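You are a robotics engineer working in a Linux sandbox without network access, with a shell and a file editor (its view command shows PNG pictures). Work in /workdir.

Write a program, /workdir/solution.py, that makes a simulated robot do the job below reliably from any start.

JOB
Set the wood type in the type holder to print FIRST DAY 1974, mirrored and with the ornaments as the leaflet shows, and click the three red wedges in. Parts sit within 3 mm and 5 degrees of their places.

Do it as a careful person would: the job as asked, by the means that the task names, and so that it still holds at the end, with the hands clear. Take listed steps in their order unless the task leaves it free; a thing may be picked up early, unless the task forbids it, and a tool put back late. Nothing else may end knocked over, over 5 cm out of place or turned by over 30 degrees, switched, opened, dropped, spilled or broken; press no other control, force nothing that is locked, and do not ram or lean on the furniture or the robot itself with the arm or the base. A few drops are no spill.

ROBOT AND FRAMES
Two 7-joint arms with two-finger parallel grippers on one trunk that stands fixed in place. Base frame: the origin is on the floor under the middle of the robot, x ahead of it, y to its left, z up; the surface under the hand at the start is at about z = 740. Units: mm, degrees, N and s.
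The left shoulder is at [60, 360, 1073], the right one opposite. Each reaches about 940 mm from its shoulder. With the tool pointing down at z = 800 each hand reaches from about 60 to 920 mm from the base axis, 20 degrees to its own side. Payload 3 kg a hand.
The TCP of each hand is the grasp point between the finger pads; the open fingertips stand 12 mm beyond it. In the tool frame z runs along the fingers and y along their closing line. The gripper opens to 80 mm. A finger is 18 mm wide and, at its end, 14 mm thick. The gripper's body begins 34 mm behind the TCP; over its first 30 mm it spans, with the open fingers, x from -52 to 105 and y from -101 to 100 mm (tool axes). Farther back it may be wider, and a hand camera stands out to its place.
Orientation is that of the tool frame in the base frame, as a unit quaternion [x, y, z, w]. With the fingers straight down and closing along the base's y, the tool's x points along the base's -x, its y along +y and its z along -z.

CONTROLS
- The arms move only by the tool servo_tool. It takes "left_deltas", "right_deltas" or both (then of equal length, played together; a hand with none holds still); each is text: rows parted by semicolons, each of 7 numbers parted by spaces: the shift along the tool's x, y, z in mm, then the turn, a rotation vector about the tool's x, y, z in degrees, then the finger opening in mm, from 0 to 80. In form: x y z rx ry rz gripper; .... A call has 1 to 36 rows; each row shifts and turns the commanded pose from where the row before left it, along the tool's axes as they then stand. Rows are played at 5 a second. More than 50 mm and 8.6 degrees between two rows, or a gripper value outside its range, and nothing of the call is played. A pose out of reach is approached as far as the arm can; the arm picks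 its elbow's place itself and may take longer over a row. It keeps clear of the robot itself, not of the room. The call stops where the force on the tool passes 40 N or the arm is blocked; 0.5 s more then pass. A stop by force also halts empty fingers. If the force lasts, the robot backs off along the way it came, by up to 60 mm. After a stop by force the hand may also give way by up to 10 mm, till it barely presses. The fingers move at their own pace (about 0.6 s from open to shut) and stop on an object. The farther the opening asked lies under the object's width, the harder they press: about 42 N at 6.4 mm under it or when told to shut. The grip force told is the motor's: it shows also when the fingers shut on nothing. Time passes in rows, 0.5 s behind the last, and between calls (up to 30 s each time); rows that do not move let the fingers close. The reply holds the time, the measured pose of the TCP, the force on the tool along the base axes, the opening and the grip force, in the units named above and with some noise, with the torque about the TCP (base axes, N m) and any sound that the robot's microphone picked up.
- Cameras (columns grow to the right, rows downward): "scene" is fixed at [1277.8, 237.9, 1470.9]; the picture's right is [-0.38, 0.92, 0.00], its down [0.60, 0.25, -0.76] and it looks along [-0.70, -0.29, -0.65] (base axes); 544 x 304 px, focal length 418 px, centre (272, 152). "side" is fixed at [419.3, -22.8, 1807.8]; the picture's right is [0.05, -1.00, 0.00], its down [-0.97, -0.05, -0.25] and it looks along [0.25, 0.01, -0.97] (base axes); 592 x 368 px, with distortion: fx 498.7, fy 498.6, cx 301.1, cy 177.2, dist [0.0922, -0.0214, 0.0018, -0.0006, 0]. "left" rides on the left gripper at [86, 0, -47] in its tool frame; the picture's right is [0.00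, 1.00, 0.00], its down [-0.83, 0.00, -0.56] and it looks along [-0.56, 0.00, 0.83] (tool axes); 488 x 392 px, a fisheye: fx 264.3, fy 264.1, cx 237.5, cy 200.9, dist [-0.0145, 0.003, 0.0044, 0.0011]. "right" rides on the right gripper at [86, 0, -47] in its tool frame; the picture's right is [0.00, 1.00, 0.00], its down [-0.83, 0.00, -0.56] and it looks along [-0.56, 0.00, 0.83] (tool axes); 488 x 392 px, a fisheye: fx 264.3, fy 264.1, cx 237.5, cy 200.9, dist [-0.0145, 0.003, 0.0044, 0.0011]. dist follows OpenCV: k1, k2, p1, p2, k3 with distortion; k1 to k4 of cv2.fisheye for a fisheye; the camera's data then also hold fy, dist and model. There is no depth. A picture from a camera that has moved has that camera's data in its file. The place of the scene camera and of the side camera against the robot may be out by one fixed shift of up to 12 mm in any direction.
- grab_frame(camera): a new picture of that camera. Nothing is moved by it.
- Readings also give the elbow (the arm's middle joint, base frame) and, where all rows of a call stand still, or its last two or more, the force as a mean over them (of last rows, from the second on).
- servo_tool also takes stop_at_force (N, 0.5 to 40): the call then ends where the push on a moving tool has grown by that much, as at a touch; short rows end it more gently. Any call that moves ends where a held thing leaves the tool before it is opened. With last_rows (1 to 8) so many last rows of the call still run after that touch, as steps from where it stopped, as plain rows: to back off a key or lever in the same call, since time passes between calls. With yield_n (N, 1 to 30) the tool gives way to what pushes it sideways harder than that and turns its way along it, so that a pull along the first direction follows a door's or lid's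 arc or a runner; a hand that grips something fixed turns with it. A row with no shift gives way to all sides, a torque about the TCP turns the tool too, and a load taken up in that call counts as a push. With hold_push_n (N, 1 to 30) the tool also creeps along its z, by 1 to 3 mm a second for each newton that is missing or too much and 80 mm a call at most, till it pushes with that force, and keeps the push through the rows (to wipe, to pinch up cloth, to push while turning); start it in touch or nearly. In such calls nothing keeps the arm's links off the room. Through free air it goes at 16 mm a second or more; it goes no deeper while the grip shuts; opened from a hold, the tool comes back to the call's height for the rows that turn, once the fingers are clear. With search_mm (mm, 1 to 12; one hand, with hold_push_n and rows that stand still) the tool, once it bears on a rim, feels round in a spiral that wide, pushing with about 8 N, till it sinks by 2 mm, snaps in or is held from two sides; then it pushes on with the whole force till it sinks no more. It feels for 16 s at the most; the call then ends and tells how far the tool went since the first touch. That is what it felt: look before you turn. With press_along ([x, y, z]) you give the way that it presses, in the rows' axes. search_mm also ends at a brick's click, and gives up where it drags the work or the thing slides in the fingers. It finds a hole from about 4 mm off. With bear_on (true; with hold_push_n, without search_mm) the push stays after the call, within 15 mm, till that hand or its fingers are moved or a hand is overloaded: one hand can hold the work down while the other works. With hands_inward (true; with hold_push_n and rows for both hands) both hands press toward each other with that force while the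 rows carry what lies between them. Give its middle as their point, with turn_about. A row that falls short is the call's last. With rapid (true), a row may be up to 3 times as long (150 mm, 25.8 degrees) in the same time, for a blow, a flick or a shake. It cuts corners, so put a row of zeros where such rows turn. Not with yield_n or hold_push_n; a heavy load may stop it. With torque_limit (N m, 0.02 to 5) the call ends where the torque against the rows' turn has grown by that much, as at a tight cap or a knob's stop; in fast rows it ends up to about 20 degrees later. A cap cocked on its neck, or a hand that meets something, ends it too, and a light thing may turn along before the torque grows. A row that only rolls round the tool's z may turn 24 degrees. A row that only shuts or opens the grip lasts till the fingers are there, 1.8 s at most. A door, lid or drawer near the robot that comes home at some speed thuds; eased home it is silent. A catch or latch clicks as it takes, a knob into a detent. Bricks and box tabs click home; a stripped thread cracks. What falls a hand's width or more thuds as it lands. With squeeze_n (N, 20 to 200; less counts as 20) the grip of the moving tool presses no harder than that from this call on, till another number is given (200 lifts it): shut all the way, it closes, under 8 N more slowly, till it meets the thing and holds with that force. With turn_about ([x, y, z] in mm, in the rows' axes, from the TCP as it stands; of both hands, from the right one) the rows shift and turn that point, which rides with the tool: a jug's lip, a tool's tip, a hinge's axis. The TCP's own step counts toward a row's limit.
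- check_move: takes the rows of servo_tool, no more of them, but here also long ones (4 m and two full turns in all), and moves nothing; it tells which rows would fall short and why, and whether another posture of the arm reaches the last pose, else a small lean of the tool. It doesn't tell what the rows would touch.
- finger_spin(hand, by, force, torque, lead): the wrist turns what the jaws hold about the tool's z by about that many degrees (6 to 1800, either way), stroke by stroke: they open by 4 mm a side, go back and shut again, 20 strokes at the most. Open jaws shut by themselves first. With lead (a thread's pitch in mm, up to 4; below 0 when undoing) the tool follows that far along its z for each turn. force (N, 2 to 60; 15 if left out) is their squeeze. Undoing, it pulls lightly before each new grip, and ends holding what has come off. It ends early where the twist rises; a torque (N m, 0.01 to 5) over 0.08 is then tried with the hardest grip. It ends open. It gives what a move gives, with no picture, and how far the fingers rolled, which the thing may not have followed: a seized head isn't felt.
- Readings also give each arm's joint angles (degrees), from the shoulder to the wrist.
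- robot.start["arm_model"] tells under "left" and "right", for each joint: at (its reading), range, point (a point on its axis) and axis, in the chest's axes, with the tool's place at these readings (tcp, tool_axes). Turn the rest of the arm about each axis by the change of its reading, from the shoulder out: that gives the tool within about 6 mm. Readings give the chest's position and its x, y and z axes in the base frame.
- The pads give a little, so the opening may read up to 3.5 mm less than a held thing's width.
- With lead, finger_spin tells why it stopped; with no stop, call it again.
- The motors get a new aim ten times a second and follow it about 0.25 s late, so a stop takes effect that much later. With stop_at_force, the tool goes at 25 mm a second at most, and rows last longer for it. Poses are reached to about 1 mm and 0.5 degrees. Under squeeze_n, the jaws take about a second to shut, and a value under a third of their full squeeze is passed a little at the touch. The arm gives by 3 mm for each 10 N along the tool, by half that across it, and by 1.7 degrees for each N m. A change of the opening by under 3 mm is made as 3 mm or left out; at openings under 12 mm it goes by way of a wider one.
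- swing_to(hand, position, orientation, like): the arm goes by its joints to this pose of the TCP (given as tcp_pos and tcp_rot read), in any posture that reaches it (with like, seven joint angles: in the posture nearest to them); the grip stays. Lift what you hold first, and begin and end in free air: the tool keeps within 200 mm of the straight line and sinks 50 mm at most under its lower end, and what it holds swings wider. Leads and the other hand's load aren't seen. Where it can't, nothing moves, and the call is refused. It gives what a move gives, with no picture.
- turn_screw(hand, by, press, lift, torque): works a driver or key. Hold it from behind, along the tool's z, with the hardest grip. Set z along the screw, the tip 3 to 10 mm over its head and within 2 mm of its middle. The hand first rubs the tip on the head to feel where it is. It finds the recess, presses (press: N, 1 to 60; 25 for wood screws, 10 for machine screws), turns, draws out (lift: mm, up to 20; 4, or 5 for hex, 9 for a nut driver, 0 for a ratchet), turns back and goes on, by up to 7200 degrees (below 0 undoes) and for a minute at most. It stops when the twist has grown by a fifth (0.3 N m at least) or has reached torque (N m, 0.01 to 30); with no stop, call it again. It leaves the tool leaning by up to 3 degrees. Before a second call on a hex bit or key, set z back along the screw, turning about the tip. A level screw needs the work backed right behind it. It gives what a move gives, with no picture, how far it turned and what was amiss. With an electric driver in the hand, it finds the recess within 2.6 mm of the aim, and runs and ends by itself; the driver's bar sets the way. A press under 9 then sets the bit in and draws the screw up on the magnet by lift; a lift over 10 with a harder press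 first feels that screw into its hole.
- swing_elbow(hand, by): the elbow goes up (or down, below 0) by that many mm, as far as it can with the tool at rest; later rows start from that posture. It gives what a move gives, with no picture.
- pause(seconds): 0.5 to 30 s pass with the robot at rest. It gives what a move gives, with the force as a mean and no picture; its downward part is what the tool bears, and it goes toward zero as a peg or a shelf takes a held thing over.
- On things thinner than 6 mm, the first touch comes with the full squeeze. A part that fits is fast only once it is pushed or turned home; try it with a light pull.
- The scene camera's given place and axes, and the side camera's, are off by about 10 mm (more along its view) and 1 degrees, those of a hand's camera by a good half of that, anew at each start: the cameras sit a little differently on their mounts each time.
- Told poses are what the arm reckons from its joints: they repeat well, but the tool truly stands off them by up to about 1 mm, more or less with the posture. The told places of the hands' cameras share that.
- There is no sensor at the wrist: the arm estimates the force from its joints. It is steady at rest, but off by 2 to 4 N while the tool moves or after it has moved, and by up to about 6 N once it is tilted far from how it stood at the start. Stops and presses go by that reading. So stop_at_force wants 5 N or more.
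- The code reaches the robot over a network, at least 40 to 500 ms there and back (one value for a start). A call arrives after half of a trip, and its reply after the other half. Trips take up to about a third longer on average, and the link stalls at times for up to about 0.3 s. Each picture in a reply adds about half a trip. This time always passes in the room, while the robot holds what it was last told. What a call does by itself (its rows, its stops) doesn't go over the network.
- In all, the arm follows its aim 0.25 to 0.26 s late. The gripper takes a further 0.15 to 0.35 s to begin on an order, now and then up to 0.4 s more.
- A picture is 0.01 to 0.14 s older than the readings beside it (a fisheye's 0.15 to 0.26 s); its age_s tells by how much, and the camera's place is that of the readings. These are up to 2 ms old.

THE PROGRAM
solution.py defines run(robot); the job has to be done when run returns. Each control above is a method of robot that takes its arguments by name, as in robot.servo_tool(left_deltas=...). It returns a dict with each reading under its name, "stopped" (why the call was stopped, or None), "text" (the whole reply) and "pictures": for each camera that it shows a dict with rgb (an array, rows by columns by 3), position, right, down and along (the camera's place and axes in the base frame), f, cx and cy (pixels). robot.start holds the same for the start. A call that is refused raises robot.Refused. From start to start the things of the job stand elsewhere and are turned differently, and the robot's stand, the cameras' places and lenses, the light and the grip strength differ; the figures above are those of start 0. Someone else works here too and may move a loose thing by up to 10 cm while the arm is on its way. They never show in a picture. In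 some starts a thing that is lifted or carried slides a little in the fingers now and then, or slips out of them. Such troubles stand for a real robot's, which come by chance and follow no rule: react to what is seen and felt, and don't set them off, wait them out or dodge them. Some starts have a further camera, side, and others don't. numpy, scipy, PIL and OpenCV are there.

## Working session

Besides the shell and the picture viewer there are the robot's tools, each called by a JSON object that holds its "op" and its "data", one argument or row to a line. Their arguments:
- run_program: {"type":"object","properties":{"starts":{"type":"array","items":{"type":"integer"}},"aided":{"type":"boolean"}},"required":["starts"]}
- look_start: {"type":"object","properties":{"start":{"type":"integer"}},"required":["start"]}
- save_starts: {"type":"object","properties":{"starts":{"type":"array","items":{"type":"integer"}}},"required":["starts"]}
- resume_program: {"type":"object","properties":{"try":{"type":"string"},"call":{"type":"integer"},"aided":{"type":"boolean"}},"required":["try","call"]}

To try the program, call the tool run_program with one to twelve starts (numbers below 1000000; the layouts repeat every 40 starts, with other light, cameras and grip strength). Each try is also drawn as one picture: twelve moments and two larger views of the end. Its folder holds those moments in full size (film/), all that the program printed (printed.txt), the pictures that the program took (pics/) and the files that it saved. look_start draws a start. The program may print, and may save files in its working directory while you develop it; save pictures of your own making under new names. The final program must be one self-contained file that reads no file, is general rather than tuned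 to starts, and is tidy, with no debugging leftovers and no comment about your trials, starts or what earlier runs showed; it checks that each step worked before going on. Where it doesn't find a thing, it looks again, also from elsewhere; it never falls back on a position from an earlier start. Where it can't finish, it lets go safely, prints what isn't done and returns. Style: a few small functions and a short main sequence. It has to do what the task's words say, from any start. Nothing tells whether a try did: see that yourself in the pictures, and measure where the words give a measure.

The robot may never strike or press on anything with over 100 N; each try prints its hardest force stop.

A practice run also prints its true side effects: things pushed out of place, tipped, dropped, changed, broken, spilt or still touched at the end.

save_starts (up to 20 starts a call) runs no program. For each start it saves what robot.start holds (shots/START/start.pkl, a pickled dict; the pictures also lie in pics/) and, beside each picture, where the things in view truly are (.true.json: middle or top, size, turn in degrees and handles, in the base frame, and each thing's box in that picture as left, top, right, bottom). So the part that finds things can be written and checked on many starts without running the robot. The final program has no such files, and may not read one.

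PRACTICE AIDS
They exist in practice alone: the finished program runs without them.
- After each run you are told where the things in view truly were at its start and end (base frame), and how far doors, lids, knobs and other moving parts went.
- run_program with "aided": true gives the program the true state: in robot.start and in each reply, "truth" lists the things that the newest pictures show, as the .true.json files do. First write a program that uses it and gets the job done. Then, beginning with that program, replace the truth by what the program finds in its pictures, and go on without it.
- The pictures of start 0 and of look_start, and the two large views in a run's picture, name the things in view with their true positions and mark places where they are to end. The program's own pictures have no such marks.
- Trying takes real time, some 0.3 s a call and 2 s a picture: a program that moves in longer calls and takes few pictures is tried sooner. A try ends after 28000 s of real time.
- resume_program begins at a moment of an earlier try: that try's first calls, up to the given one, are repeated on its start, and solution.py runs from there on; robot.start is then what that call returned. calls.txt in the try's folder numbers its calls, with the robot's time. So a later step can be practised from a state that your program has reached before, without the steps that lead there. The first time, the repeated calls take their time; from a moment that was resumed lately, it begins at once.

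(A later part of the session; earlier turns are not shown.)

```bash
cd /workdir/dev; cat parts/e_hand.py parts/f_scene.py
```

```text
# ---------------------------------------------------------------- the hands

DOWN = pose(turn=(0, 180, 0))
TIP = 12.0
TRAVEL = TABLE + 70
SQUEEZE = 25


class Setback(Exception):
    """A step has not worked, and has to be planned anew."""


class GiveUp(Exception):
    """The job can't be finished."""


def pointing(position, heading=0.0, pitch=0.0, roll=0.0):
    """A tool pose with the fingers down, or pitched forward and rolled leftward, and the camera behind them."""
    return upright(*position, heading) @ pose(turn=(roll, 0, 0)) @ pose(turn=(0, -pitch, 0)) @ DOWN


def at_height(tool, z):
    return shifted(tool, (0, 0, z - tool[2, 3]))


def above(tool):
    """The pose drawn back along the fingers to the height at which the hand travels."""
    return tool @ pose((0, 0, min(TRAVEL - tool[2, 3], 80) / min(tool[2, 2], -0.5))) if tool[2, 3] < TRAVEL else tool


def hand_boxes(opening):
    """Middles and half sizes of the boxes that fingers, body, camera and wrist fill, in the tool's frame."""
    tips, knuckles = opening / 2 + 14, opening / 2 + 27
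    boxes = [((-9, -tips, -10), (9, tips, TIP)), ((-11, -knuckles, -34), (11, knuckles, -8)),
             ((-24, -101, -70), (24, 101, -34)), ((-33, -101, -140), (33, 101, -64)),
             ((0, -22, -100), (105, 22, -33)), ((-52, -20, -100), (0, 20, -46)), ((-55, -55, -330), (55, 55, -100))]
    low, high = np.array(boxes, float).transpose(1, 0, 2)
    return (low + high) / 2, (high - low) / 2


def lowest(tool, opening):
    """The height of the hand's lowest corner."""
    middles, halves = hand_boxes(opening)
    return float((apply(tool, middles)[:, 2] - halves @ np.abs(tool[2, :3])).min())


def clearance(tool, opening, obstacles):
    """How far the hand is from the table and from the nearest obstacle point; below 0 where they overlap."""
    middles, halves = hand_boxes(opening)
    points = (obstacles - tool[:3, 3]) @ tool[:3, :3]
    points = points[(np.abs(points[:, :2]) < 125).all(axis=1)]
    gaps = np.abs(points[:, None] - middles) - halves
    distances = np.linalg.norm(np.maximum(gaps, 0), axis=2) + np.minimum(gaps.max(axis=2), 0)
    return min(distances.min(initial=100), lowest(tool, opening) - TABLE)


class Hand:
    """One arm with its gripper and its camera."""

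    def __init__(self, robot, name):
        self.robot, self.name, self.reading = robot, name, robot.start
        self.side = 1 if name == "left" else -1
        self.shoulder = np.array([60, 360 * self.side, 1073])
        self.park = pointing((350, 500 * self.side, 980))
        self.opening, self.held, self.misses, self.clicks = 80.0, None, 0, 0
        self.mount = self.balance = None

    @property
    def tool(self):
        tool = pose(self.reading[f"{self.name}_tcp_pos"])
        tool[:3, :3] = Rotation.from_quat(self.reading[f"{self.name}_tcp_rot"]).as_matrix()
        return tool

    @property
    def width(self):
        return self.reading[f"{self.name}_grip_width"]

    def look(self):
        picture = self.robot.grab_frame(camera=self.name)["pictures"][self.name]
        view = View(picture, self, self.tool, self.width)
        LOG.view(view)  # DEBUG
        return view

    def wrist_middle(self, tool):
        """The heading that the tool has at this place with the wrist in the middle of its range."""
        return np.degrees(np.arctan2(*(tool[:3, 3] - self.shoulder)[1::-1])) - 45 * self.side

    def heading(self, tool):
        middle = self.wrist_middle(tool)
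        return middle + wrapped(np.degrees(np.arctan2(-tool[0, 1], tool[1, 1])) - middle)

    def leeway(self, tool):
        """How much stretch or turn of the wrist is left at this pose; below 0 it is out of reach."""
        along = tool[:3, 2]
        back = self.shoulder - (tool[:3, 3] - 207 * along)
        stretch = np.linalg.norm(back - 88 * unit(back - along * (back @ along)))
        return min(718 - stretch, 156 - abs(self.heading(tool) - self.wrist_middle(tool)), tool[1, 3] * self.side + 290)

    def raise_elbow(self):
        """Swings the elbow back up if it has drifted to the side, where it shortens the reach."""
        wrist, elbow = apply(self.tool, (0, 0, -207)), self.reading[f"{self.name}_elbow"]
        if abs(unit(np.cross(wrist - self.shoulder, elbow - self.shoulder))[2]) > 0.55:
            with suppress(self.robot.Refused):
                self.reading = self.robot.swing_elbow(hand=self.name, by=250)
                LOG.say("elbow", elbow, self.reading[f"{self.name}_elbow"])  # DEBUG

    def line(self, start, end, step=45.0):
        """Poses from start to end, a row apart, that turn the way the wrist can."""
        first, last = (np.r_[at[:3, 3], self.heading(at), turn_of(upright(0, 0, 0, -self.heading(at)) @ at @ DOWN)]
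                       for at in (start, end))
        count = int(max(np.linalg.norm((last - first)[:3]) / step, np.linalg.norm((last - first)[3:]) / 8)) + 1
        return [upright(*at[:4]) @ pose(turn=at[4:]) @ DOWN for at in np.linspace(first, last, count + 1)[1:]]

    def rows(self, poses):
        steps = [inverse(a) @ b for a, b in zip(poses, poses[1:])]
        return [" ".join(f"{value:.3f}" for value in (*step[:3, 3], *turn_of(step), self.opening)) for step in steps]

    def can_follow(self, poses):
        rows = self.rows([self.tool, *poses[::-1][::len(poses) // 36 + 1][::-1]])
        try:
            verdict = self.robot.check_move(**{f"{self.name}_deltas": "; ".join(rows)})["text"]
            LOG.say("check", len(rows), verdict) if "short" in verdict else None  # DEBUG
            return "short" not in verdict
        except self.robot.Refused:
            return False

    def play(self, poses, rest=1, **options):
        """Moves through the poses; gives why it was stopped, or None."""
        rows = self.rows([self.tool, *poses] + [poses[-1]] * rest)
        for first in range(0, len(rows), 36):
            deltas = {f"{self.name}_deltas": "; ".join(rows[first:first + 36])}
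            try:
                self.reading = self.robot.servo_tool(**deltas, squeeze_n=SQUEEZE, **options)
            except self.robot.Refused as refusal:
                raise Setback(f"a move was refused: {refusal}") from refusal
            LOG.move(self, poses[-1], options)  # DEBUG
            self.clicks += "snap" in self.reading["text"] or "click" in self.reading["text"]
            if self.held and self.width < 5:
                raise Setback(f"the {self.held.kind} has slipped out of the fingers")
            if self.reading["stopped"]:
                return self.reading["stopped"]
        return None

    def move(self, target, step=45.0, **options):
        return self.play(self.line(self.tool, target, step), **options)

    def shift(self, vector, step=45.0, **options):
        return self.move(shifted(self.tool, vector), step, **options)

    def off(self, target):
        """How far the tool is from a pose, with a degree counted as half a mm."""
        miss = inverse(target) @ self.tool
        return max(np.linalg.norm(miss[:3, 3]), np.linalg.norm(turn_of(miss)) / 2)

    def settle(self, target, across=0.4, along=0.7):
        """Comes to the target again and again from one side, which cancels the joints' sticking."""
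        for _ in range(6):
            miss = np.abs(apply(inverse(target), self.tool[:3, 3]))
            if miss[1] < across and max(miss[0], miss[2]) < along:
                return
            aside = shifted(target, (3, 3, 3))
            self.play([*self.line(self.tool, aside), aside, target], rest=2)

    def lower(self, z, step, force):
        """Goes straight down to this height; tells whether it got there without touching anything."""
        return not self.move(at_height(self.tool, z), step, stop_at_force=force)

    def grips(self):
        """Whether something is still between the fingers once they have had time to shut."""
        self.reading = self.robot.pause(seconds=1)
        return self.width > 5

    def set_fingers(self, opening):
        self.opening = min(opening, 80.0)
        self.play([self.tool], rest=2)


# ---------------------------------------------------------------- what is where


def box_points(at, low, high, spacing):
    """Points that fill a box."""
    axes = [np.linspace(a, b, int((b - a) / spacing) + 2) if b > a else a for a, b in zip(low, high)]
    return apply(at, grid(*axes).reshape(-1, 3))


@lru_cache(None)
def holder_points():
    """Points on the holder's top, on its pockets' rims and on their floors."""
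    points = box_points(np.eye(4), (-88, -56, 0), (88, 56, 0), 7)
    for pocket in POCKETS:
        points[(np.abs(points[:, :2] - pocket[:2]) < np.array(pocket[2:]) / 2).all(axis=1), 2] = FLOOR - RIM
    return np.vstack([points, rim_points()[0] * (1, 1, 0)])


def leaflet_points(leaflet, with_kit):
    """Points on a leaflet and the sides of its stand, and on the room that a kit takes up before it."""
    half, foot = SHEET[0] / 2, upright(*leaflet[:2, 3], TABLE, yaw_of(leaflet))
    points = [box_points(leaflet, (0, -half, -6), (0, half, SHEET[1]), 8)]
    for side in (-140, 140):
        behind = box_points(foot, (0, side, 0), (170, side, 250), 15)
        points.append(behind[apply(inverse(leaflet), behind)[:, 0] > 0])
    if with_kit:
        points += [box_points(foot, (-238, -220, 50), (0, 0, 50), 12), box_points(foot, (-150, -196, 78), (-120, 0, 78), 12)]
    return np.vstack(points)


class Scene:
    """All that is known about the table: leaflets, holder, loose parts, and the parts set into the holder."""

    def __init__(self, robot):
        self.hands = [Hand(robot, "left"), Hand(robot, "right")]
        self.leaflets, self.fixtures = [], np.zeros((0, 3))
        self.holder, self.area = None, None
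        self.loose, self.set, self.lost = [], [], None

    @property
    def seated(self):
        return [Part(part.kind, self.holder @ part.pose, seated=True) for part in self.set]

    @property
    def known(self):
        return self.loose + self.seated

    def over_holder(self, spot, margin=0.0):
        return bool(np.all(np.abs(apply(inverse(self.holder), spot)[:2]) < np.array(OUTLINE[2:]) / 2 + margin))

    def in_area(self, spot, margin):
        return cv2.pointPolygonTest(self.area, (float(spot[0]), float(spot[1])), True) > -margin

    def obstacles(self, without=None):
        points = [self.fixtures, apply(self.holder, holder_points())]
        for part in self.known:
            if part is not without:
                width, depth = KINDS[part.kind][:2]
                points.append(box_points(part.pose, (-width / 2, -depth / 2, 0), (width / 2, depth / 2, FACE), 8))
        return np.vstack(points)


def route(scene, hand, start, end):
    """Poses that lead above the parts and round the leaflets from start to end, or None."""
    start_up, end_up = (at_height(at, max(at[2, 3], TRAVEL)) for at in (start, end))
    room = min(6.0, *(clearance(at, hand.opening, scene.fixtures) - 1 for at in (start, start_up, end_up, end)))
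    leeway = min(0.0, *(hand.leeway(at) - 2 for at in (start, start_up, end_up, end)))
    exits = [(0, 0, 0), (-60, 0, 0), (-130, 0, 0), (-110, 70, 0), (-110, -70, 0), (-220, 0, 40)]
    for out, into in sorted(product(exits, exits), key=lambda pair: np.abs(pair).sum()):
        corners = [start, start_up, shifted(start_up, out), shifted(end_up, into), end_up, end]
        legs = [(a, b) for a, b in zip(corners, corners[1:]) if not np.allclose(a, b)]
        if all(at[0, 3] > 330 and hand.leeway(at) >= leeway and clearance(at, hand.opening, scene.fixtures) >= room
               for a, b in legs for at in hand.line(a, b, 15)):
            return [at for a, b in legs for at in hand.line(a, b, 30 if hand.held else 45)] or [end]
    return None


def park(scene, hands):
    for hand in hands:
        if hand.off(hand.park) > 30:
            hand.play(route(scene, hand, hand.tool, hand.park) or hand.line(hand.tool, hand.park))


def make_way(scene, hand):
    park(scene, [other for other in scene.hands if other is not hand])
    hand.raise_elbow()


def travel(scene, hand, target):
    """Takes the hand to the target, with the other one out of the way; draws back to try again if it falls short."""
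    for _ in range(2):
        make_way(scene, hand)
        poses = route(scene, hand, hand.tool, target)
        if poses is None:
            raise Setback("there is no free way")
        if stopped := hand.play(poses, rest=2):
            raise Setback(stopped)
        if hand.off(target) < 6:
            return
        LOG.say("SHORT", hand.reading[f"{hand.name}_joint angles"])  # DEBUG
        hand.shift(150 * unit((hand.shoulder - hand.tool[:3, 3]) * (1, 1, 0)), step=30)
    raise Setback("the arm falls short")


def locate_leaflets(scene, views):
    """Finds the job's leaflet, and that of the neighbouring kit if one stands to its left."""
    own = find_leaflet(views, LEAFLETS[0])
    if own is not None:
        x, y = own[:2, 3]
        other = find_leaflet(views, LEAFLETS[1], (x - 50, x + 60), (y + 200, y + 1200))
        scene.leaflets = [own] if other is None else [own, other]
        scene.fixtures = np.vstack([leaflet_points(leaflet, leaflet is other) for leaflet in scene.leaflets])


def possible(scene, hand, tool):
    return hand.leeway(tool) > 0 and clearance(tool, 80, scene.fixtures) > 20


def look_from(scene, hand, targets):
    """Views from those of the targets that the hand can get to."""
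    views = []
    for target in targets:
        while hand.leeway(target) < 20 and apart(target[:3, 3], hand.shoulder) > 650:
            target = shifted(target, 10 * unit((hand.shoulder - target[:3, 3]) * (1, 1, 0)))
        if possible(scene, hand, target):
            with suppress(Setback):
                travel(scene, hand, target)
            views.append(hand.look())
    return views


def survey(scene, offset=0):
    """Views of the whole table from both hands."""
    views = []
    for hand, lanes in zip(scene.hands, ((450, 290, 130), (-310, -140, 30))):
        places = [(x + offset, y - offset, 910) for n, y in enumerate(lanes) for x in (470, 615, 760)[::(-1) ** n]]
        hand.opening = 80.0
        views += look_from(scene, hand, [pointing(place) for place in places])
    return views


def locate_holder(scene, view, added=()):
    """Measures the holder in this view, where it was or where it has been moved to; tells whether it was seen."""
    def fit(guess, *reaches):
        parts = [Part(part.kind, guess @ part.pose) for part in filling]
        return fit_holder(view, guess, parts + [carried(view.camera)] if view.camera.held else parts, *reaches)

    filling = [*scene.set, *added]
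    holder, share = fit(scene.holder, (5, 4, 3, 2, 2))
    if share < 0.7:
        rough = search_holder([view], scene.leaflets, scene.holder[:2, 3], (240, 240), filling)
        holder, share = (holder, share) if rough is None else fit(rough)
    LOG.holder(scene, holder, share)  # DEBUG
    if share >= 0.7:
        scene.holder = holder
    return share >= 0.7


def measure_holder(scene, hand, tool, added=()):
    """Measures the holder from just past a pose in which the tool is to work there; gives that view."""
    close = [at_height(tool @ pose((-ahead, 0, 0)), TRAVEL + up) for ahead, up in ((46, 0), (23, 30), (0, 70))]
    close = [at for at in close if hand.leeway(at) > 0 and clearance(at, hand.opening, scene.fixtures) > 4]
    wide = [shifted(holder_lookout(scene, hand, turn, 0), (0, 0, 60)) for turn in (0, 60, -60, 30)]
    for target in close[:1] + [at for at in wide if possible(scene, hand, at)]:
        travel(scene, hand, target)
        if locate_holder(scene, view := hand.look(), added):
            return view
    raise Setback("the holder can't be seen")


def carried(hand):
    return Part(hand.held.kind, hand.tool @ hand.held.pose)


def withdrawn(scene, hand, target):
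    """The target, drawn back toward the shoulder as far as reach and room ask."""
    for _ in range(40):
        if hand.leeway(target) < 20 or not possible(scene, hand, target):
            target = shifted(target, 10 * unit((hand.shoulder - target[:3, 3]) * (1, 1, 0)))
    return target


def holder_lookout(scene, hand, turn, aside):
    """A pose from which the hand sees the whole holder, turned and set aside as asked."""
    heading = np.degrees(np.arctan2(*(scene.holder[:3, 3] - hand.shoulder)[1::-1])) + turn
    return withdrawn(scene, hand, pointing(apply(upright(*scene.holder[:3, 3], heading), (-25, aside, 125)), heading))


def calibrate(scene, hand):
    """Finds how the camera really sits on the hand, from views of the holder from several sides."""
    views, holders = [], []
    for turn, aside in [(-85, 0), (-40, 55), (0, -55), (40, 55), (85, 0), (60, -40), (0, 40), (-60, -40)] * 2:
        for view in look_from(scene, hand, [holder_lookout(scene, hand, turn, aside)]):
            rough = search_holder([view], scene.leaflets, scene.holder[:2, 3], (240, 240))
            holder, share = (None, 0) if rough is None else fit_holder(view, rough, trust=0.01)
            if share > 0.8 and view.shows(apply(holder, rectangle(0, 0, 150, 90))):
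                views, holders, scene.holder = views + [view], holders + [holder], rough
        while len(views) >= 5:
            mount, holder, misses = solve_mount(hand, views, holders)
            LOG.say("mount", hand.name, (inverse(hand.mount) @ mount)[:3, 3], turn_of(inverse(hand.mount) @ mount), misses)  # DEBUG
            if misses.max() < 2.5:
                hand.mount, scene.holder = mount, holder
                return
            views, holders = views[1:], holders[1:]
    raise Setback("the holder can't be measured")


def note(scene, part, sure=False):
    """Adds a part to the loose ones if it fits well and isn't among them yet; tells whether it did."""
    LOG.part("note", part)  # DEBUG
    part.sure = sure
    new = part.misfit < GOOD_FIT and all(np.linalg.norm(part.middle - other.middle) > 9 for other in scene.known)
    scene.loose += [part] * new
    return new


def note_new_parts(scene, views):
    """Adds the parts that stand on the table in these views and that aren't known yet."""
    def unknown(spot):
        near = any(apart(spot, part.middle) < radius_of(part.kind) for part in scene.loose)
        return not near and not scene.over_holder(spot, 10)

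    spots = coloured_spots(views, scene.leaflets)
    for spot in spots:
        sources = best_views(views, spot, scene.leaflets)
        if unknown(spot) and sources:
            others = [Part("R", upright(*at[:2], TABLE, 0)) for at in spots if apart(at, spot) > 30 and unknown(at)]
            note(scene, recognise(sources, spot, others + scene.known))


def views_round(scene, spot, height, number):
    """Views of a spot from several sides, with the hand that gets nearest to it."""
    hand, views = min(scene.hands, key=lambda hand: apart(hand.shoulder, spot)), []
    hand.opening, bearing = 80.0, np.degrees(np.arctan2(*(spot - hand.shoulder)[1::-1]))
    for turn in (0, -100 * hand.side, 80 * hand.side, 180, -50 * hand.side, 40 * hand.side):
        target = pointing(apply(upright(*spot[:2], TABLE, bearing + turn), (86 - height / 1.6, 0, height)), bearing + turn)
        near = withdrawn(scene, hand, target)
        if len(views) < number and (apart(near[:3, 3], target[:3, 3]) < 110 or not views):
            views += look_from(scene, hand, [near])
    return views


def examine(scene, spot, kind):
    """Looks at a spot from close by, and notes the part that stands there, or else a fallen one of this kind."""
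    scene.loose = [part for part in scene.loose if apart(part.middle, spot) > 12]
    views = best_views(views_round(scene, spot, 90, 3), spot, scene.leaflets, 3)
    levels = [FLOOR, RIM, FLOOR + FACE] * scene.over_holder(spot, 8) + [TABLE] * (not scene.over_holder(spot, -8))
    if views:
        fits = [recognise(views, spot, scene.known, level, kind) for level in levels]
        best = min(fits + [recognise(views, spot, scene.known)] * (TABLE in levels), key=lambda part: part.misfit)
        leaning = fit_part(views, best, scene.known, FREE, rounds=9)
        LOG.part("examined", best), LOG.part("leaning", leaning)  # DEBUG
        note(scene, leaning if leaning.misfit < 0.75 * best.misfit else best, sure=True)


def strays(scene, views):
    """The spots where these views show a part that isn't known."""
    known = scene.known + [carried(hand) for hand in scene.hands if hand.held]
    return [spot for level in (TABLE, RIM) for spot in coloured_spots(views, scene.leaflets, known, level)
            if scene.over_holder(spot) == (level == RIM) and scene.in_area(spot, 150)]


def note_neighbours(scene, view, near):
    """Adds the parts that have come to stand near a spot since it was last seen; tells whether there are any."""
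    spots = [spot for spot in strays(scene, [view]) if apart(spot, near) < 70 and not scene.over_holder(spot, 10)]
    return any([note(scene, recognise([view], spot, scene.known)) for spot in spots])


def suspects(scene, kind):
    """Spots where a missing part may be, the likeliest first; looks over the table again as they run out."""
    if scene.lost is not None:
        near, scene.lost = scene.lost, None
        views = views_round(scene, near, 170, 2)
        if apart(near, scene.holder[:3, 3]) < 200:
            any(locate_holder(scene, view) for view in views)
        for sources in ([views], [[view] for view in views], [views]):
            spots = [spot for some in sources for spot in strays(scene, some) if apart(spot, near) < 220]
            yield from sorted(spots, key=lambda spot: apart(spot, near))[:2]
        yield near
    for offset in (None, 40, -40, 0):
        if offset is not None:
            scene.loose = []
            note_new_parts(scene, views := survey(scene, offset))
            yield from strays(scene, views)[:6]
        doubtful = [part for part in scene.loose if not part.sure]
        doubtful.sort(key=lambda part: part.rivals.get(kind, 0.35) - 2 * part.misfit)
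        yield from [part.middle for part in doubtful[:2 if offset is None else 5]]


def find(scene, kind):
    """The loose part of this kind to use next; first searches till there are as many as the open places ask for."""
    def found():
        return [part for part in scene.loose if part.kind == kind]

    spots, needed = suspects(scene, kind), sum(place.kind == kind for place in places()[len(scene.set):])
    while len(found()) < needed:
        spot = next(spots, None)
        if spot is None:
            raise GiveUp(f"a {kind} can't be found")
        if len(found()) < needed and not any(part.sure and apart(part.middle, spot) < 15 for part in scene.loose):
            examine(scene, spot, kind)
    scene.lost = None
    return min(found(), key=lambda part: (not scene.over_holder(part.middle), not part.sure, part.misfit))


def look_round(scene):
    """Finds the leaflets, the holder and the parts, and calibrates the cameras on the way."""
    overview = []
    for hand, y in zip(scene.hands, (380, -100)):
        overview += look_from(scene, hand, [pointing((450, y, 1000), pitch=25)])
    locate_leaflets(scene, overview)
    for offset in (0, 40, -40):
        views = survey(scene, offset)
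        scene.holder = search_holder(views, scene.leaflets)
        if scene.holder is not None:
            break
    else:
        raise Setback("the holder can't be found")
    for hand in scene.hands[::-1]:
        calibrate(scene, hand)
    locate_leaflets(scene, overview + views[2::3])
    note_new_parts(scene, views)
    scene.area = cv2.convexHull(np.float32([part.middle[:2] for part in scene.loose] + [scene.holder[:2, 3]]))
    return True
```

```bash
cd /workdir/dev; cat parts/g_plan.py
```

```text
# ---------------------------------------------------------------- planning

OVER_TYPE = FLOOR + BODY + 1.0 - RIM


def places():
    """Kind and pose in the holder's frame of all the type, in the leaflet's order, and of the three wedges."""
    result = []
    for (x, y, length, _), line in zip(POCKETS, LINES):
        kinds = line if line == ["waves"] else line + ["wedge"]
        widths = np.array([KINDS[kind][0] for kind in kinds])
        widths += (length - widths.sum()) / len(kinds)
        middles = x + length / 2 - np.cumsum(widths) + widths / 2
        result += [Part(kind, pose((middle, y, FLOOR - RIM))) for kind, middle in zip(kinds, middles)]
    return sorted(result, key=lambda place: place.kind == "wedge")


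def reach_along(part, direction):
    """How far a part's body reaches from its middle in this direction."""
    return float(np.abs(direction @ part.pose[:3, :3]) @ (*KINDS[part.kind][:2], BODY)) / 2


@dataclass(frozen=True)
class Grip:
    """A way to hold a part: how the tool is turned, and where the fingertips are against the middle of its top."""
    heading: float
    pitch: float = 0.0
    roll: float = 0.0
    depth: float = 4.9
    ahead: float = 0.0
    aside: float = 0.0

    def tool(self, part):
        level = part.pose[:3, np.abs(part.pose[2, :3]).argmin() if not part.stands else 0]
        heading = np.degrees(np.arctan2(level[1], level[0])) + self.heading
        tips = (self.ahead, self.aside, reach_along(part, np.array([0, 0, 1])) - self.depth)
        return pointing(apply(upright(*part.middle, heading), tips), heading, self.pitch, self.roll) @ pose((0, 0, -TIP))

    def hold(self, part):
        """The tool's pose in the part's frame once the fingers have shut."""
        return inverse(part.pose) @ self.tool(part) @ pose((0, -self.aside, 0))

    def opening(self, part):
        return min(opening_for(part.kind, self.hold(part)) + 2 * abs(self.aside), 80.0)

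    def bite(self, part):
        """The area that the pads cover of the part's sides, on the side where it is less."""
        hold, size = self.hold(part), np.array([*KINDS[part.kind][:2], BODY])
        axis, steps = np.abs(hold[:3, 1]).argmax(), np.arange(-0.45, 0.5, 0.1)
        sides = np.roll(grid((-0.5, 0.5), steps, steps), axis, axis=-1) * size + (0, 0, BODY / 2)
        x, _, z = np.moveaxis(apply(inverse(hold), sides), -1, 0)
        covered = np.clip(np.minimum(9 - np.abs(x), TIP - z) / 2 + 0.5, 0, 1)
        return covered.mean(axis=(1, 2)).min() * size.prod() / size[axis]

    def cost(self, part):
        return self.awkwardness + (80 / self.bite(part) if self.bite(part) > 24 else np.inf)

    @property
    def awkwardness(self):
        askew = abs(wrapped(self.heading, 90)) / 5 + abs(self.roll) / 3 * (1 + abs(self.aside) / 8)
        return askew + abs(self.pitch) / 8 + abs(self.aside) / 5 + abs(self.ahead) / 5


SETTING_GRIPS = [Grip(heading, pitch) for heading, pitch in product((0, 180), (0, 8, -8))]
SQUARE_GRIPS = [Grip(heading, pitch, 0, depth, ahead) for heading, (pitch, ahead), depth in product(
    (0, 90, 180, 270), [(0, 0), (10, 0), (-10, 0), (-20, 0), (23, -3), (18, -3), (-45, 2), (-39, 2)], (7.5, 5, 2.5))]


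def opening_for(kind, hold):
    """The opening that frees a part that is held like this."""
    return min(2 * reach_along(Part(kind, np.eye(4)), hold[:3, 1]) + 9, 80.0)


def margins(hand, tool, opening, obstacles):
    """The arm's leeway at a pose, and the hand's clearance there and on the way down to it."""
    high = above(tool)
    leeway = min(hand.leeway(tool), hand.leeway(high))
    if leeway < -60:
        return leeway, 0.0
    return leeway, min(clearance(at, opening, obstacles) for at in (tool, (tool + high) / 2, high))


def strain(hand, tool, opening, obstacles):
    """A cost that grows as a pose gets tight; infinite where it can't be had."""
    leeway, room = margins(hand, tool, opening, obstacles)
    return np.inf if room < 1.5 or leeway < 0 else 10 / room + 20 / (leeway + 6)


def round_about(obstacles, spot):
    return obstacles[np.linalg.norm(obstacles - spot, axis=1) < 300]


def release_pose(scene, seat, opening):
    """The tool's pose above a part's seat where the fingers stay clear of the type round it."""
    return shifted(seat, (0, 0, max(scene.holder[2, 3] + OVER_TYPE - lowest(seat, opening), 0.5)))


def best_seat(scene, hand, place, hold):
    """The cost of setting a part, held like this, into its place, and the tool's pose with the part seated."""
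    opening = opening_for(place.kind, hold)
    tools = [scene.holder @ seat @ hold for seat in same_looking(place.kind, place.pose)]
    costs = [(strain(hand, release_pose(scene, tool, opening), opening, scene.fixtures), tool) for tool in tools]
    return min(costs, key=lambda cost: cost[0])


def settings(scene, place):
    """Cost, hand and grip of each way to set a part into this place."""
    options = [(best_seat(scene, hand, place, grip.hold(place))[0] + 3 * grip.awkwardness, hand, grip)
               for hand, grip in product(scene.hands, SETTING_GRIPS)]
    return [option for option in options if option[0] < np.inf]


def takings(options, part, obstacles):
    """Those of the options with which the part can be taken up, with that cost added, the easiest first."""
    costs = [(cost + strain(hand, grip.tool(part), grip.opening(part), obstacles), hand, grip)
             for cost, hand, grip in options if cost < np.inf]
    return sorted((option for option in costs if option[0] < np.inf), key=lambda option: option[0])


def landing(kind, hold):
    """The most upright pose on the table that the hand can give a part that it holds like this, with its cost."""
    opening = opening_for(kind, hold)
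    for rest, lean in product(rests(kind), (0, 4, -4, 8, -8, 11, -11, 14, -14, 17, -17, 20, -20, 23, -23)):
        at = on_level(kind, pose(turn=lean * (rest @ hold)[:3, 1]) @ rest, TABLE)
        if lowest(at @ hold, opening) > TABLE + 2 and (at @ hold)[2, 2] < -0.5:
            return (tilt_of(rest) + 2 * abs(lean)) / 3, at
    return np.inf, None


def odd_grip(hand, part, obstacles, heading):
    """The least awkward grip round this heading with which the hand gets at a part in a tight place."""
    def cost(values):
        grip = Grip(*values)
        leeway, room = margins(hand, grip.tool(part), grip.opening(part), obstacles)
        wants = max(12 - leeway, 0) + 3 * max(6 - room, 0) + max(90 - grip.bite(part), 0) / 3
        return grip.awkwardness + wants + 20 * max(2 - leeway, 2.5 - room, 5 - grip.bite(part) / 9, 0)

    aside = max(35 - reach_along(part, unit(part.pose[:3, 0] + part.pose[:3, 1])), 1)
    bounds = [(heading - 45, heading + 45), (-58, 32), (-25, 25), (4.5, 12), (-5, 5), (-aside, aside)]
    return Grip(*differential_evolution(cost, bounds, maxiter=45, popsize=8, seed=heading, polish=False).x.tolist())


def ways_to_take(scene, part, place):
    """Hands and grips for a part, the best first: those that can set it, then those that can only fetch it."""
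    near = round_about(scene.obstacles(without=part), part.middle)
    if part.stands:
        yield from takings(settings(scene, place), part, near)
    costs = {grip: landing(part.kind, grip.hold(part))[0] + grip.cost(part)
             for grip in SQUARE_GRIPS if grip.bite(part) > 45 or not part.stands}
    yield from takings([(costs[grip], hand, grip) for hand, grip in product(scene.hands, costs)], part, near)[:12]
    hands = [hand for hand in scene.hands if apart(hand.shoulder, part.middle) < 990]
    for headings in ((0, 90, 180, 270), (45, 135, 225, 315)):
        grips = [(hand, odd_grip(hand, part, near, heading)) for hand, heading in product(hands, headings)]
        yield from takings([(grip.cost(part), hand, grip) for hand, grip in grips], part, near)


def free_spots(scene, obstacles):
    """Places among the parts with plenty of room, the handiest for both hands first."""
    spots = grid(np.arange(400, 800, 20), np.arange(-300, 400, 20), 0).reshape(-1, 3)
    spots = [spot for spot in spots if scene.in_area(spot, 40)]
    room = KDTree(obstacles[:, :2]).query(np.array(spots)[:, :2])[0]
    costs = [apart(spot, (560, scene.holder[1, 3] / 2)) - 6 * min(free, 70) for spot, free in zip(spots, room)]
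    return [spots[n] for n in np.argsort(costs) if room[n] > 35]


def stopovers(scene, hand, place):
    """Poses on the table for the held part, from which it can be taken on toward its place."""
    hold, obstacles = inverse(hand.held.pose), scene.obstacles()
    rest, options = landing(place.kind, hold)[1], settings(scene, place)
    for spot in free_spots(scene, obstacles)[:180:3] if rest is not None else []:
        near, tries = round_about(obstacles, (*spot[:2], TABLE)), []
        for yaw in range(0, 360, 20):
            at = upright(*spot, yaw) @ rest
            cost = strain(hand, at @ hold, opening_for(place.kind, hold), near)
            if cost < np.inf and tilt_of(at) < 45:
                onward = takings(options, Part(place.kind, upright(*at[:2, 3], TABLE, yaw_of(at))), near)
                cost += onward[0][0] if onward else np.inf
            tries += [(cost, yaw)] * bool(cost < np.inf)
        yield from [upright(*spot, yaw) @ rest for _, yaw in sorted(tries)[:2]]
```

```bash
cd /workdir/dev; cat parts/h_job.py
```

```text
# ---------------------------------------------------------------- taking a part up and putting it down


def go_above(scene, hand, tool):
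    """Takes the hand to above a pose, if the arm can go on to that pose; tells whether it did."""
    poses = route(scene, hand, hand.tool, above(tool))
    if poses is None:
        return False
    make_way(scene, hand)
    if not hand.can_follow(poses + hand.line(above(tool), tool)):
        return False
    travel(scene, hand, above(tool))
    return True


def approach(scene, part, place):
    """Takes a hand to above the part, turned for the best grip; gives that hand and the grip."""
    for _, hand, grip in ways_to_take(scene, part, place):
        hand.opening = grip.opening(part)
        LOG.say("approach", part.kind, hand.name, grip)  # DEBUG
        if go_above(scene, hand, grip.tool(part)):
            return hand, grip
    scene.loose.remove(part)
    scene.lost = part.middle
    raise Setback(f"the {part.kind} can't be reached")


def look_closely(scene, hand, part):
    """The part as a look from close by shows it, if it still is as it was seen before."""
    view = hand.look()
    scene.loose.remove(part)
    scene.lost = part.middle
    if part.stands and not part.seated and slant(view, part.middle) < 58:
        seen = recognise([view], part.middle, scene.known, part.level)
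    elif part.sure:
        seen = fit_part([view], part, scene.known)
    else:
        examine(scene, part.middle, part.kind)
        raise Setback("the part's face can't be read from there")
    if not note(scene, seen, sure=True) or not alike(seen, part, 20) or apart(seen.middle, part.middle) > 8:
        raise Setback(f"the {part.kind} isn't as it was seen before")
    note_neighbours(scene, view, seen.middle)
    seen.pose = min(same_looking(seen.kind, seen.pose), key=lambda at: angle_between(part.pose, at))
    return seen


def between_pads(part, width):
    """A gripped part in the tool's frame, turned flat against the pads if the opening tells that it has."""
    axis = np.abs(part.pose[1, :3]).argmax()
    turn = Rotation.align_vectors([(0, np.sign(part.pose[1, axis]), 0)], [part.pose[:3, axis]])[0]
    flat = width < (*KINDS[part.kind][:2], FACE)[axis] + 0.5
    return Part(part.kind, nudged(part.pose, np.r_[0, 0, 0, turn.as_rotvec(degrees=True) * flat]))


def take(scene, hand, part, grip):
    """Grips the part and lifts it."""
    tool, hold = grip.tool(part), grip.hold(part)
    if margins(hand, tool, hand.opening, scene.obstacles(without=part))[1] < 0.5:
        raise Setback("there is no room for this grip")
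    hand.settle(tool @ pose((0, 0, -grip.depth - 9)), 0.8, 1.0)
    hand.shift(tool[:3, 2] * (tool[:3, 2] @ (tool - hand.tool)[:3, 3]), step=5, stop_at_force=8)
    short = tool[:3, 2] @ (tool - hand.tool)[:3, 3]
    if short > grip.depth / 2:
        raise Setback("the fingers have met something")
    hand.set_fingers(0)
    if not min(KINDS[part.kind][:2]) - 4 < hand.width < opening_for(part.kind, hold) - 4:
        raise Setback("the fingers haven't got the part")
    scene.loose.remove(part)
    hand.held, hand.misses = between_pads(Part(part.kind, inverse(hold @ pose((0, 0, -short)))), hand.width), 0
    if stopped := hand.move(above(hand.tool), step=15, rest=0):
        raise Setback(stopped)


def fetch(scene, part, place):
    """Takes a part up for a place; gives the hand that holds it."""
    hand, grip = approach(scene, part, place)
    take(scene, hand, look_closely(scene, hand, part), grip)
    return hand


def measure_hold(scene, hand, view):
    """Finds how the part sits in the fingers now; it may have slid."""
    freedoms = np.kron(np.diag([1, 4]), view.tool[:3, :3].T)
    flat = np.abs(hand.held.pose[1, :3]).max() > 0.995
    seen = fit_part([view], carried(hand), scene.known, freedoms[:2])
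    slid = fit_part([view], seen, scene.known, freedoms[[0, 1, 2, 4]] if flat else freedoms, rounds=9)
    for fit in (seen, slid):  # DEBUG
        change = inverse(view.tool) @ fit.pose @ inverse(hand.held.pose) @ pose(hand.held.middle)  # DEBUG
        LOG.say("hold", fit.kind, "change", change[:3, 3] - hand.held.middle, turn_of(change), "misfit", fit.misfit)  # DEBUG
    seen = slid if slid.misfit < 0.8 * seen.misfit - 0.015 else seen
    if seen.misfit < 0.35:
        hand.held = Part(seen.kind, inverse(view.tool) @ seen.pose)


def lower_onto_table(hand, tool):
    """Lowers the held part from above this pose till it touches the table, and lets go; gives it as it was then."""
    tool = shifted(tool, (0, 0, TABLE - Part(hand.held.kind, tool @ hand.held.pose).level))
    if not hand.move(shifted(tool, (0, 0, 5)), step=10, rest=0, stop_at_force=8):
        hand.lower(tool[2, 3] - 2, 1, 5)
    part, hand.held = carried(hand), None
    hand.set_fingers(hand.width + 10)
    hand.move(above(hand.tool), step=20)
    return part


def put_down(scene, hand, place):
    """Puts the held part on the table, standing if it can be, to take it up again in a better way."""
    for _ in range(3):
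        hold = inverse(hand.held.pose)
        spot = next((at for at in stopovers(scene, hand, place) if go_above(scene, hand, at @ hold)), None)
        if spot is None:
            raise Setback("there is no room to put the part down")
        measure_hold(scene, hand, view := hand.look())
        if not note_neighbours(scene, view, spot[:3, 3]) and angle_between(inverse(hold), hand.held.pose) < 6:
            break
    LOG.say("put down", spot[:3, 3], "tilt", tilt_of(spot), "tool tilt", 180 - tilt_of(spot @ hold))  # DEBUG
    part = lower_onto_table(hand, spot @ hold)
    scene.lost = part.middle
    if tilt_of(part.pose) < 30:
        scene.loose.append(Part(part.kind, upright(*part.pose[:2, 3], TABLE, yaw_of(part.pose)), sure=True))
    else:
        examine(scene, part.middle, part.kind)


# ---------------------------------------------------------------- setting a part into the holder


def seating(scene, hand, place):
    """The tool's pose with the held part seated in its place, or None if it can't be set as it is held."""
    hold = inverse(hand.held.pose)
    if abs(hold[1, 1]) < 0.995 or hold[2, 2] > -0.95:
        return None
    cost, tool = best_seat(scene, hand, place, hold)
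    drop = release_pose(scene, tool, hand.width)[2, 3] - tool[2, 3]
    LOG.say("aim", cost, "drop", drop)  # DEBUG
    return tool if cost < np.inf and drop < 8.7 else None


def aim_at(scene, hand, place):
    """Measures holder and hold; gives the tool's pose with the part seated, or None if it can't be set so."""
    tool = seating(scene, hand, place)
    for _ in range(4):
        if tool is None:
            break
        measure_hold(scene, hand, measure_holder(scene, hand, tool))
        meant, tool = tool, seating(scene, hand, place)
        if tool is not None and np.linalg.norm((tool - meant)[:3, 3]) < 15 and hand.off(tool) < 150:
            return tool
    return None


def lag(scene, place):
    """How far short of its own place the last part in this place's row stands."""
    row = [at.pose[0, 3] - part.pose[0, 3] for part, at in zip(scene.set, places())
           if at.pose[1, 3] == place.pose[1, 3] and at.kind != "waves"]
    return max(row[-1], 0) if row else 0.0


def lower_in(scene, hand, tool, allowance):
    """Lowers the held part into its pocket; if it meets the rim, feels round for the way in."""
    depth = release_pose(scene, tool, hand.width)[2, 3]
    hand.settle(shifted(tool, (0, 0, FACE + 4)))
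    for _ in range(3):
        hand.lower(depth, 2, 5)
        height = hand.tool[2, 3]
        if height < depth + allowance:
            return
        if abs(height - tool[2, 3] - (RIM - FLOOR)) < 2:
            LOG.say("RIM", height - tool[2, 3])  # DEBUG
            hand.play([hand.tool], hold_push_n=6, search_mm=3)
            if hand.tool[2, 3] > height - 2:
                break
    raise Setback("the part doesn't go into its pocket")


def close_up(scene, hand, tool):
    """Pushes the held part along its pocket till the row is closed, then backs it just clear of its neighbour."""
    along = scene.holder[:3, 0]
    near, far = (shifted(hand.tool, along * (along @ (tool - hand.tool)[:3, 3] + past)) for past in (-1.5, 5.5))
    hand.play(hand.line(hand.tool, near, 1.5) + hand.line(near, far, 0.5), stop_at_force=5)
    closed = along @ hand.tool[:3, 3]
    LOG.say("closed at", closed - along @ tool[:3, 3], "holder z", scene.holder[2, 3])  # DEBUG
    for _ in range(4):
        if (free := closed - along @ hand.tool[:3, 3]) < 1.1:
            hand.shift(along * (free - 1.7))
    LOG.say("free", closed - along @ hand.tool[:3, 3])  # DEBUG


def insert(scene, hand, place, tool):
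    """Sets the held part into its pocket, up against its neighbour, and lets go."""
    gap = {"waves": 0.0, "wedge": lag(scene, place) / 2 + 0.3}.get(place.kind, lag(scene, place) + 3.8)
    lower_in(scene, hand, shifted(tool, -gap * scene.holder[:3, 0]), 3.5 if place.kind == "wedge" else 1.5)
    if place.kind not in ("waves", "wedge"):
        close_up(scene, hand, tool)
    scene.lost, hand.held = carried(hand).middle, None
    hand.set_fingers(hand.width + 3.6)
    hand.move(at_height(hand.tool, TRAVEL), step=15, rest=0)


def stands_in(scene, part, place):
    """Whether a part stands in the pocket at this place, or short of it by no more than the next part can push."""
    seats = [inverse(scene.holder @ place.pose) @ at for at in same_looking(part.kind, part.pose)]
    last = place.kind == "wedge" or not any(at.pose[1, 3] == place.pose[1, 3] and at.kind not in ("waves", "wedge")
                                            for at in places()[len(scene.set) + 1:])
    return part.kind == place.kind and part.misfit < GOOD_FIT and any(
        -(4.5 if last else 9) < at[0, 3] < 3.5 and abs(at[1, 3]) < 2 and abs(at[2, 3]) < 5
        and angle_between(np.eye(4), at) < 12 for at in seats)


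def check_seat(scene, hand, place, tool):
    """Looks where the part has come to stand."""
    view = measure_holder(scene, hand, tool, [place])
    seen = fit_part([view], Part(place.kind, scene.holder @ place.pose, seated=True), scene.known)
    miss = inverse(scene.holder @ place.pose) @ seen.pose  # DEBUG
    LOG.say("seat", place.kind, miss[:3, 3], "yaw", yaw_of(miss), "misfit", seen.misfit)  # DEBUG
    if stands_in(scene, seen, place):
        scene.loose.append(seen)
    else:
        examine(scene, apply(scene.holder @ place.pose, (-6, 0, 10)), place.kind)


def set_part(scene, place):
    """Takes a part of the right kind a step nearer to the place; tells whether one stands there."""
    hand = next((hand for hand in scene.hands if hand.held), None)
    if hand is None:
        part = find(scene, place.kind)
        if stands_in(scene, part, place):
            scene.loose.remove(part)
            short = (inverse(scene.holder @ place.pose) @ part.pose)[0, 3]
            scene.set.append(Part(place.kind, place.pose @ pose((short, 0, 0))))
            return True
        hand = fetch(scene, part, place)
    hand.misses += 1
    tool = aim_at(scene, hand, place) if hand.misses <= 2 else None
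    if tool is None:
        put_down(scene, hand, place)
    else:
        insert(scene, hand, place, tool)
        check_seat(scene, hand, place, tool)
    return False


def click_in(scene, place):
    """Pushes a wedge down with the shut fingertips; tells whether it has clicked."""
    hand = min(scene.hands, key=lambda hand: apart(hand.tool[:3, 3], scene.holder[:3, 3]))
    hand.set_fingers(0)
    clicks, heading = hand.clicks, hand.heading(hand.tool)
    for force in (25, 32, 38):
        tool = pointing(apply(scene.holder @ place.pose, (-5, 0, WEDGE_HEIGHT + TIP)), heading)
        travel(scene, hand, above(tool))
        hand.settle(shifted(tool, (0, 0, 10)), 1.0, 1.0)
        hand.lower(tool[2, 3] - force / 2, 1, force)
        hand.move(above(tool))
        if hand.clicks > clicks:
            return True
        measure_holder(scene, hand, tool)
    return False


def shows_face(view, part):
    """Whether the view shows the part's face within 3 mm of where it is meant to be."""
    if part.kind == "wedge":
        top = apply(part.pose, grid((-3, 3), (-6, 6), WEDGE_HEIGHT))
        return bool(np.all(view.sample(view.red, top) > view.sample(view.wood, top)))
    face = cv2.resize(glyph(part.kind)[0].T, None, fx=0.25, fy=0.25, interpolation=cv2.INTER_AREA)
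    xs, ys = (np.arange(-5.5 - size / 2, 6 + size / 2) / 2 for size in face.shape)
    seen = view.sample(view.wood, apply(part.pose, grid(xs, ys, FACE - 1)))
    return best_match(seen, cv2.GaussianBlur(np.float32(255 - face), (0, 0), 1.2))[0] > 0.5


def check_forme(scene):
    """Looks over the filled holder; tells whether every part is to be seen in its place."""
    views = views_round(scene, scene.holder[:3, 3], 130, 2)
    if not any(locate_holder(scene, view) for view in views):
        return False
    parts = [Part(place.kind, scene.holder @ place.pose) for place in places()]
    LOG.say("final", [part.kind for part in parts if not any(shows_face(view, part) for view in views)])  # DEBUG
    return all(any(shows_face(view, part) for view in views) for part in parts)


# ---------------------------------------------------------------- the job


def recover(scene):
    """Notes what has slipped out of the fingers, and brings a hand that is down back up."""
    for hand in scene.hands:
        if hand.held and not hand.grips():
            scene.lost, hand.held = carried(hand).middle, None
        if hand.tool[2, 3] < TRAVEL - 4:
            if not hand.held and hand.opening == 0 and hand.width > 5:
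                hand.set_fingers(hand.width + 5)
            hand.move(above(hand.tool), step=15)


def persist(scene, tries, aim, step, *arguments):
    """Repeats a step, which tells whether its aim is reached, and gives up after so many tries."""
    for _ in range(tries):
        try:
            recover(scene)
            if step(scene, *arguments):
                return
        except Setback as setback:
            LOG.say("SETBACK", setback)  # DEBUG
            print(f"While {aim}: {setback}.")
    raise GiveUp(f"{aim} has failed")


def clear_away(scene):
    """Puts down what a hand still holds, and takes both hands out of the way."""
    for hand in scene.hands:
        for spot in free_spots(scene, scene.obstacles()) if hand.held else []:
            if go_above(scene, hand, tool := shifted(hand.tool, spot + (0, 0, TABLE + 15) - carried(hand).middle)):
                lower_onto_table(hand, tool)
                break
    park(scene, scene.hands)
    return True


def run(robot):
    scene = Scene(robot)
    LOG.start(scene)  # DEBUG
    try:
        persist(scene, 3, "finding the things", look_round)
        for place in places():
            persist(scene, 20, f"setting the {place.kind}", set_part, place)
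            if place.kind == "wedge":
                persist(scene, 3, "clicking a wedge in", click_in, place)
        persist(scene, 2, "checking the type", check_forme)
        print("The type is set and the three wedges have clicked in.")
    except GiveUp as trouble:
        print(f"Not done: {trouble}. Still to be set:", [place.kind for place in places()[len(scene.set):]])
    with suppress(GiveUp):
        persist(scene, 3, "clearing away", clear_away)
```

```bash
cd /workdir/dev; cat t69.py; cat dv.py; cat ed.py; cat chaos.sh; cat dbg.py; ls ../runs | tail -20
```

```text
from dv import *
def sh(t,p): print(t,p.kind,p.middle,'%.0f up %.2f %.2f'%(yaw_of(p.pose),p.pose[2,2],p.misfit),turn_of(p.pose))
L=run_views('/workdir/runs/030_start39'); vs=[view_of(e) for e in L[33:37]]; sc=scene_at(L[36])
F=[p for p in sc.loose if p.kind=='F'][0]; F.seated=True
a=fit_part(vs[:3],F,[],FREE,rounds=12); sh('free',a); b=fit_part(vs,a,[],FREE,rounds=12); sh('free4',b)
ims=[np.hstack([show_fit(v,p,[],180) for v in vs]) for p in (F,b)]
L=run_views('/workdir/runs/030_start13'); vs=[view_of(e) for e in L[60:63]]; sc=scene_at(L[60])
Y=Part('Y',upright(476,145,773,-170)); y=fit_part(vs,Y,sc.known); sh('Y',y)
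for v in vs:
  for oth in (sc.known,[]):
    for p in likely_parts(v,np.array([477,145,783.]),oth,['Y'],FLOOR+FACE,'Y')[:3]: sh('  cand%d'%len(oth),p)
ims.append(np.hstack([show_fit(v,y,sc.known,180) for v in vs+vs[:1]]))
save('a',np.hstack([np.vstack(ims[:2]),np.vstack([ims[2],ims[2]*0])]))
import pickle, time, sys, os, json, glob
import numpy as np, cv2
import core as C
from core import *
from geo import save, tile, load
np.set_printoptions(precision=2,suppress=True,linewidth=160)
class Cam:
    def __init__(s,m=None): s.mount=None; s.balance=None
def toolof(rep,h):
    T=pose(rep[h+'_tcp_pos']); T[:3,:3]=Rotation.from_quat(rep[h+'_tcp_rot']).as_matrix(); return T
def logviews(path,cams):
    L=pickle.load(open(path,'rb'))
    for e in L: e['view']=View(e['pic'],cams[e['hand']],toolof(e['rep'],e['hand']),e['rep'][e['hand']+'_grip_width'])
    return L
def show_fit(view,part,others=(),n=130):
    s=Sighting(view,part,others); d=s.patch.draw(part.kind,part.pose).sum(0)
    rgb=s.patch.read(np.asarray(view.picture['rgb'])); e=np.zeros(s.used.shape,np.float32); 
    if s.used.any(): e[s.used]=s.errors(part.kind,part.pose)
    a=np.clip(cv2.resize(rgb,(n,n),interpolation=cv2.INTER_CUBIC)*1.3,0,255).astype(np.uint8)
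    b=cv2.resize(np.clip(128+e*200,0,255).astype(np.uint8)*s.used,(n,n),interpolation=cv2.INTER_NEAREST)
    cs,_=cv2.findContours(np.uint8(cv2.resize(d,(n,n),interpolation=cv2.INTER_CUBIC)>.5),cv2.RETR_LIST,cv2.CHAIN_APPROX_NONE); cv2.drawContours(a,cs,-1,(0,255,0),1)
    cv2.putText(a,'%s %.2f'%(part.kind,part.misfit),(2,12),0,.4,(255,255,0),1)
    return np.vstack([a,np.dstack([b]*3)])
def show_holder(v,H,parts=(),sc=2):
    im=cv2.resize(np.asarray(v.picture['rgb']),None,fx=sc,fy=sc,interpolation=cv2.INTER_CUBIC); im=np.clip(im*1.4,0,255).astype(np.uint8)
    pts,px,n,st,pk=rim_in_view(v,H,2,v.clear); pr=v.project(apply(H,pts)); d=((pr-px)*n).sum(1)
    for p,dd,s in zip(pr,d,st):
        cv2.circle(im,np.int32((p*sc+(sc-1)/2)*16).tolist(),20,(0,255,0) if abs(dd)<.8 and s>.3 else (255,0,0) if s>.3 else (0,0,255),-1,cv2.LINE_AA,4)
    return im
NAMES={'letter f type':'F','letter i type':'I','letter r type':'R','letter s type':'S','letter t type':'T','letter d type':'D','letter a type':'A','letter y type':'Y'}
def truth_of(s):
    out={}
    for f in glob.glob(f'/workdir/shots/{s%40}/pics/*.true.json'):
        t=json.load(open(f)); t=t if isinstance(t,list) else t['things']
        for x in t: out[(x['name'],tuple(np.round(np.array(x['centre'][:2])/5)))]=x
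    return list(out.values())

def run_views(folder):
    """Views of a run, with the state at each."""
    out=[]; f=open(folder+'/views.pkl','rb')
    while True:
        try: out.append(pickle.load(f))
        except Exception: break
    pics=[p for p in sorted(glob.glob(folder+'/pics/*.png'),key=lambda p:int(os.path.basename(p).split('_')[0])) if p.endswith(('_left.png','_right.png'))]
    pics=pics[-len(out):]
    for e,p in zip(out,pics):
        e['file']=p
    return out
def view_of(e,later=None):
    cam=Cam(); cam.mount=(later or e)['mount']; cam.balance=e['balance']; cam.held=e['held'] and Part(*e['held']); cam.tool=e['tool']
    pic=dict(e['pic']); pic['rgb']=cv2.imread(e['file'])[:,:,::-1].copy()
    return View(pic,cam,e['tool'],e['opening'])
def crop(view,point,r=40,n=360):
    px=view.project(point); rgb=np.asarray(view.picture['rgb']); 
    k=r*view.focal[0]/np.linalg.norm(view.eye-point)
    M=np.array([[2*k/n,0,px[0]-k],[0,2*k/n,px[1]-k]])
    return np.clip(cv2.warpAffine(rgb,M,(n,n),flags=cv2.INTER_CUBIC|cv2.WARP_INVERSE_MAP)*1.3,0,255).astype(np.uint8)
class Rb:
    start=pickle.load(open('/workdir/shots/0/start.pkl','rb'))
def scene_at(e):
    sc=Scene(Rb); sc.holder=e['holder']; sc.leaflets=e['leaflets']; sc.area=e['area']
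    sc.fixtures=np.vstack([leaflet_points(l,i>0) for i,l in enumerate(sc.leaflets)])
    sc.loose=[Part(*p) for p in e['loose']]; sc.set=[Part(*p) for p in e['set']]
    return sc
def sub(f,a,b,n=1):
    p='/workdir/dev/parts/'+f; s=open(p).read(); assert a in s,(f,a); open(p,'w').write(s.replace(a,b) if n==0 else s.replace(a,b,n))
def between(f,a,b,new):
    p='/workdir/dev/parts/'+f; s=open(p).read(); i=s.index(a); j=s.index(b,i+1) if b else len(s); open(p,'w').write(s[:i]+new+s[j:])
#!/bin/sh
sed "s/MODE_/'$1'/; s/P_:/$2:/; s/SEED_/$3/" /workdir/dev/exp/chaos.py > /workdir/dev/exp/chaos_.py; sh /workdir/dev/exp.sh chaos_
import numpy as np, pickle, time, sys
np.set_printoptions(precision=2,suppress=True,linewidth=200)
class Log:
    def __init__(s): s.on=False; s.views=[]; s.t0=time.time(); s.scene=None; s.f=None
    def start(s,scene): s.on=True; s.scene=scene; s.f=open('debug.txt','w'); s.v=open('views.pkl','wb'); s.n=0
    def say(s,*a):
        if s.on: print('%4d'%(time.time()-s.t0),*[('%.2f'%x if isinstance(x,(float,np.floating)) else x) for x in a],file=s.f,flush=True)
    def view(s,v):
        if not s.on: return
        sc=s.scene; h=v.camera
        pickle.dump(dict(n=s.n,hand=h.name,pic={k:x for k,x in v.picture.items() if k!='rgb'},tool=v.tool,opening=v.opening,mount=h.mount,balance=h.balance,mounts={x.name:x.mount for x in sc.hands},balances={x.name:x.balance for x in sc.hands},
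            held=h.held and (h.held.kind,h.held.pose),holder=sc.holder,leaflets=sc.leaflets,area=sc.area,loose=[(p.kind,p.pose,p.misfit) for p in sc.loose],set=[(p.kind,p.pose) for p in sc.set]),s.v); s.v.flush()
        s.say('view',s.n,h.name,'elbow',h.reading.get(h.name+'_elbow')); s.n+=1
    def move(s,h,target,opt):
        if not s.on: return
        r=h.reading; extra=[l for l in r['text'].split('\n') if not l.startswith(('left','right','chest','t:'))]
        s.say('  move',h.name[0],target[:3,3],'hd %.0f'%h.heading(target),'err',h.tool[:3,3]-target[:3,3],'w %.1f'%h.width,'F',np.array(r[h.name+'_force']),'t',r['t'],opt or '',extra or '')
    def part(s,tag,p):
        if s.on: s.say(tag,p.kind,p.middle,'yaw %.1f'%np.degrees(np.arctan2(p.pose[1,0],p.pose[0,0])),'up %.2f'%p.pose[2,2],'misfit',p.misfit)
    def holder(s,sc,h,share):
        if s.on: s.say('holder',h[:3,3],'yaw %.2f'%np.degrees(np.arctan2(h[1,0],h[0,0])),'tilt',np.degrees(h[2,:2]),'share',share)
LOG=Log()
023_start3
024_start0
024_start11
024_start16
024_start3
025_start16
026_start3
027_start3
028_start0
028_start11
028_start16
028_start21
028_start36
028_start6
029_start10
029_start12
030_start13
030_start25
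030_start29
030_start39
```

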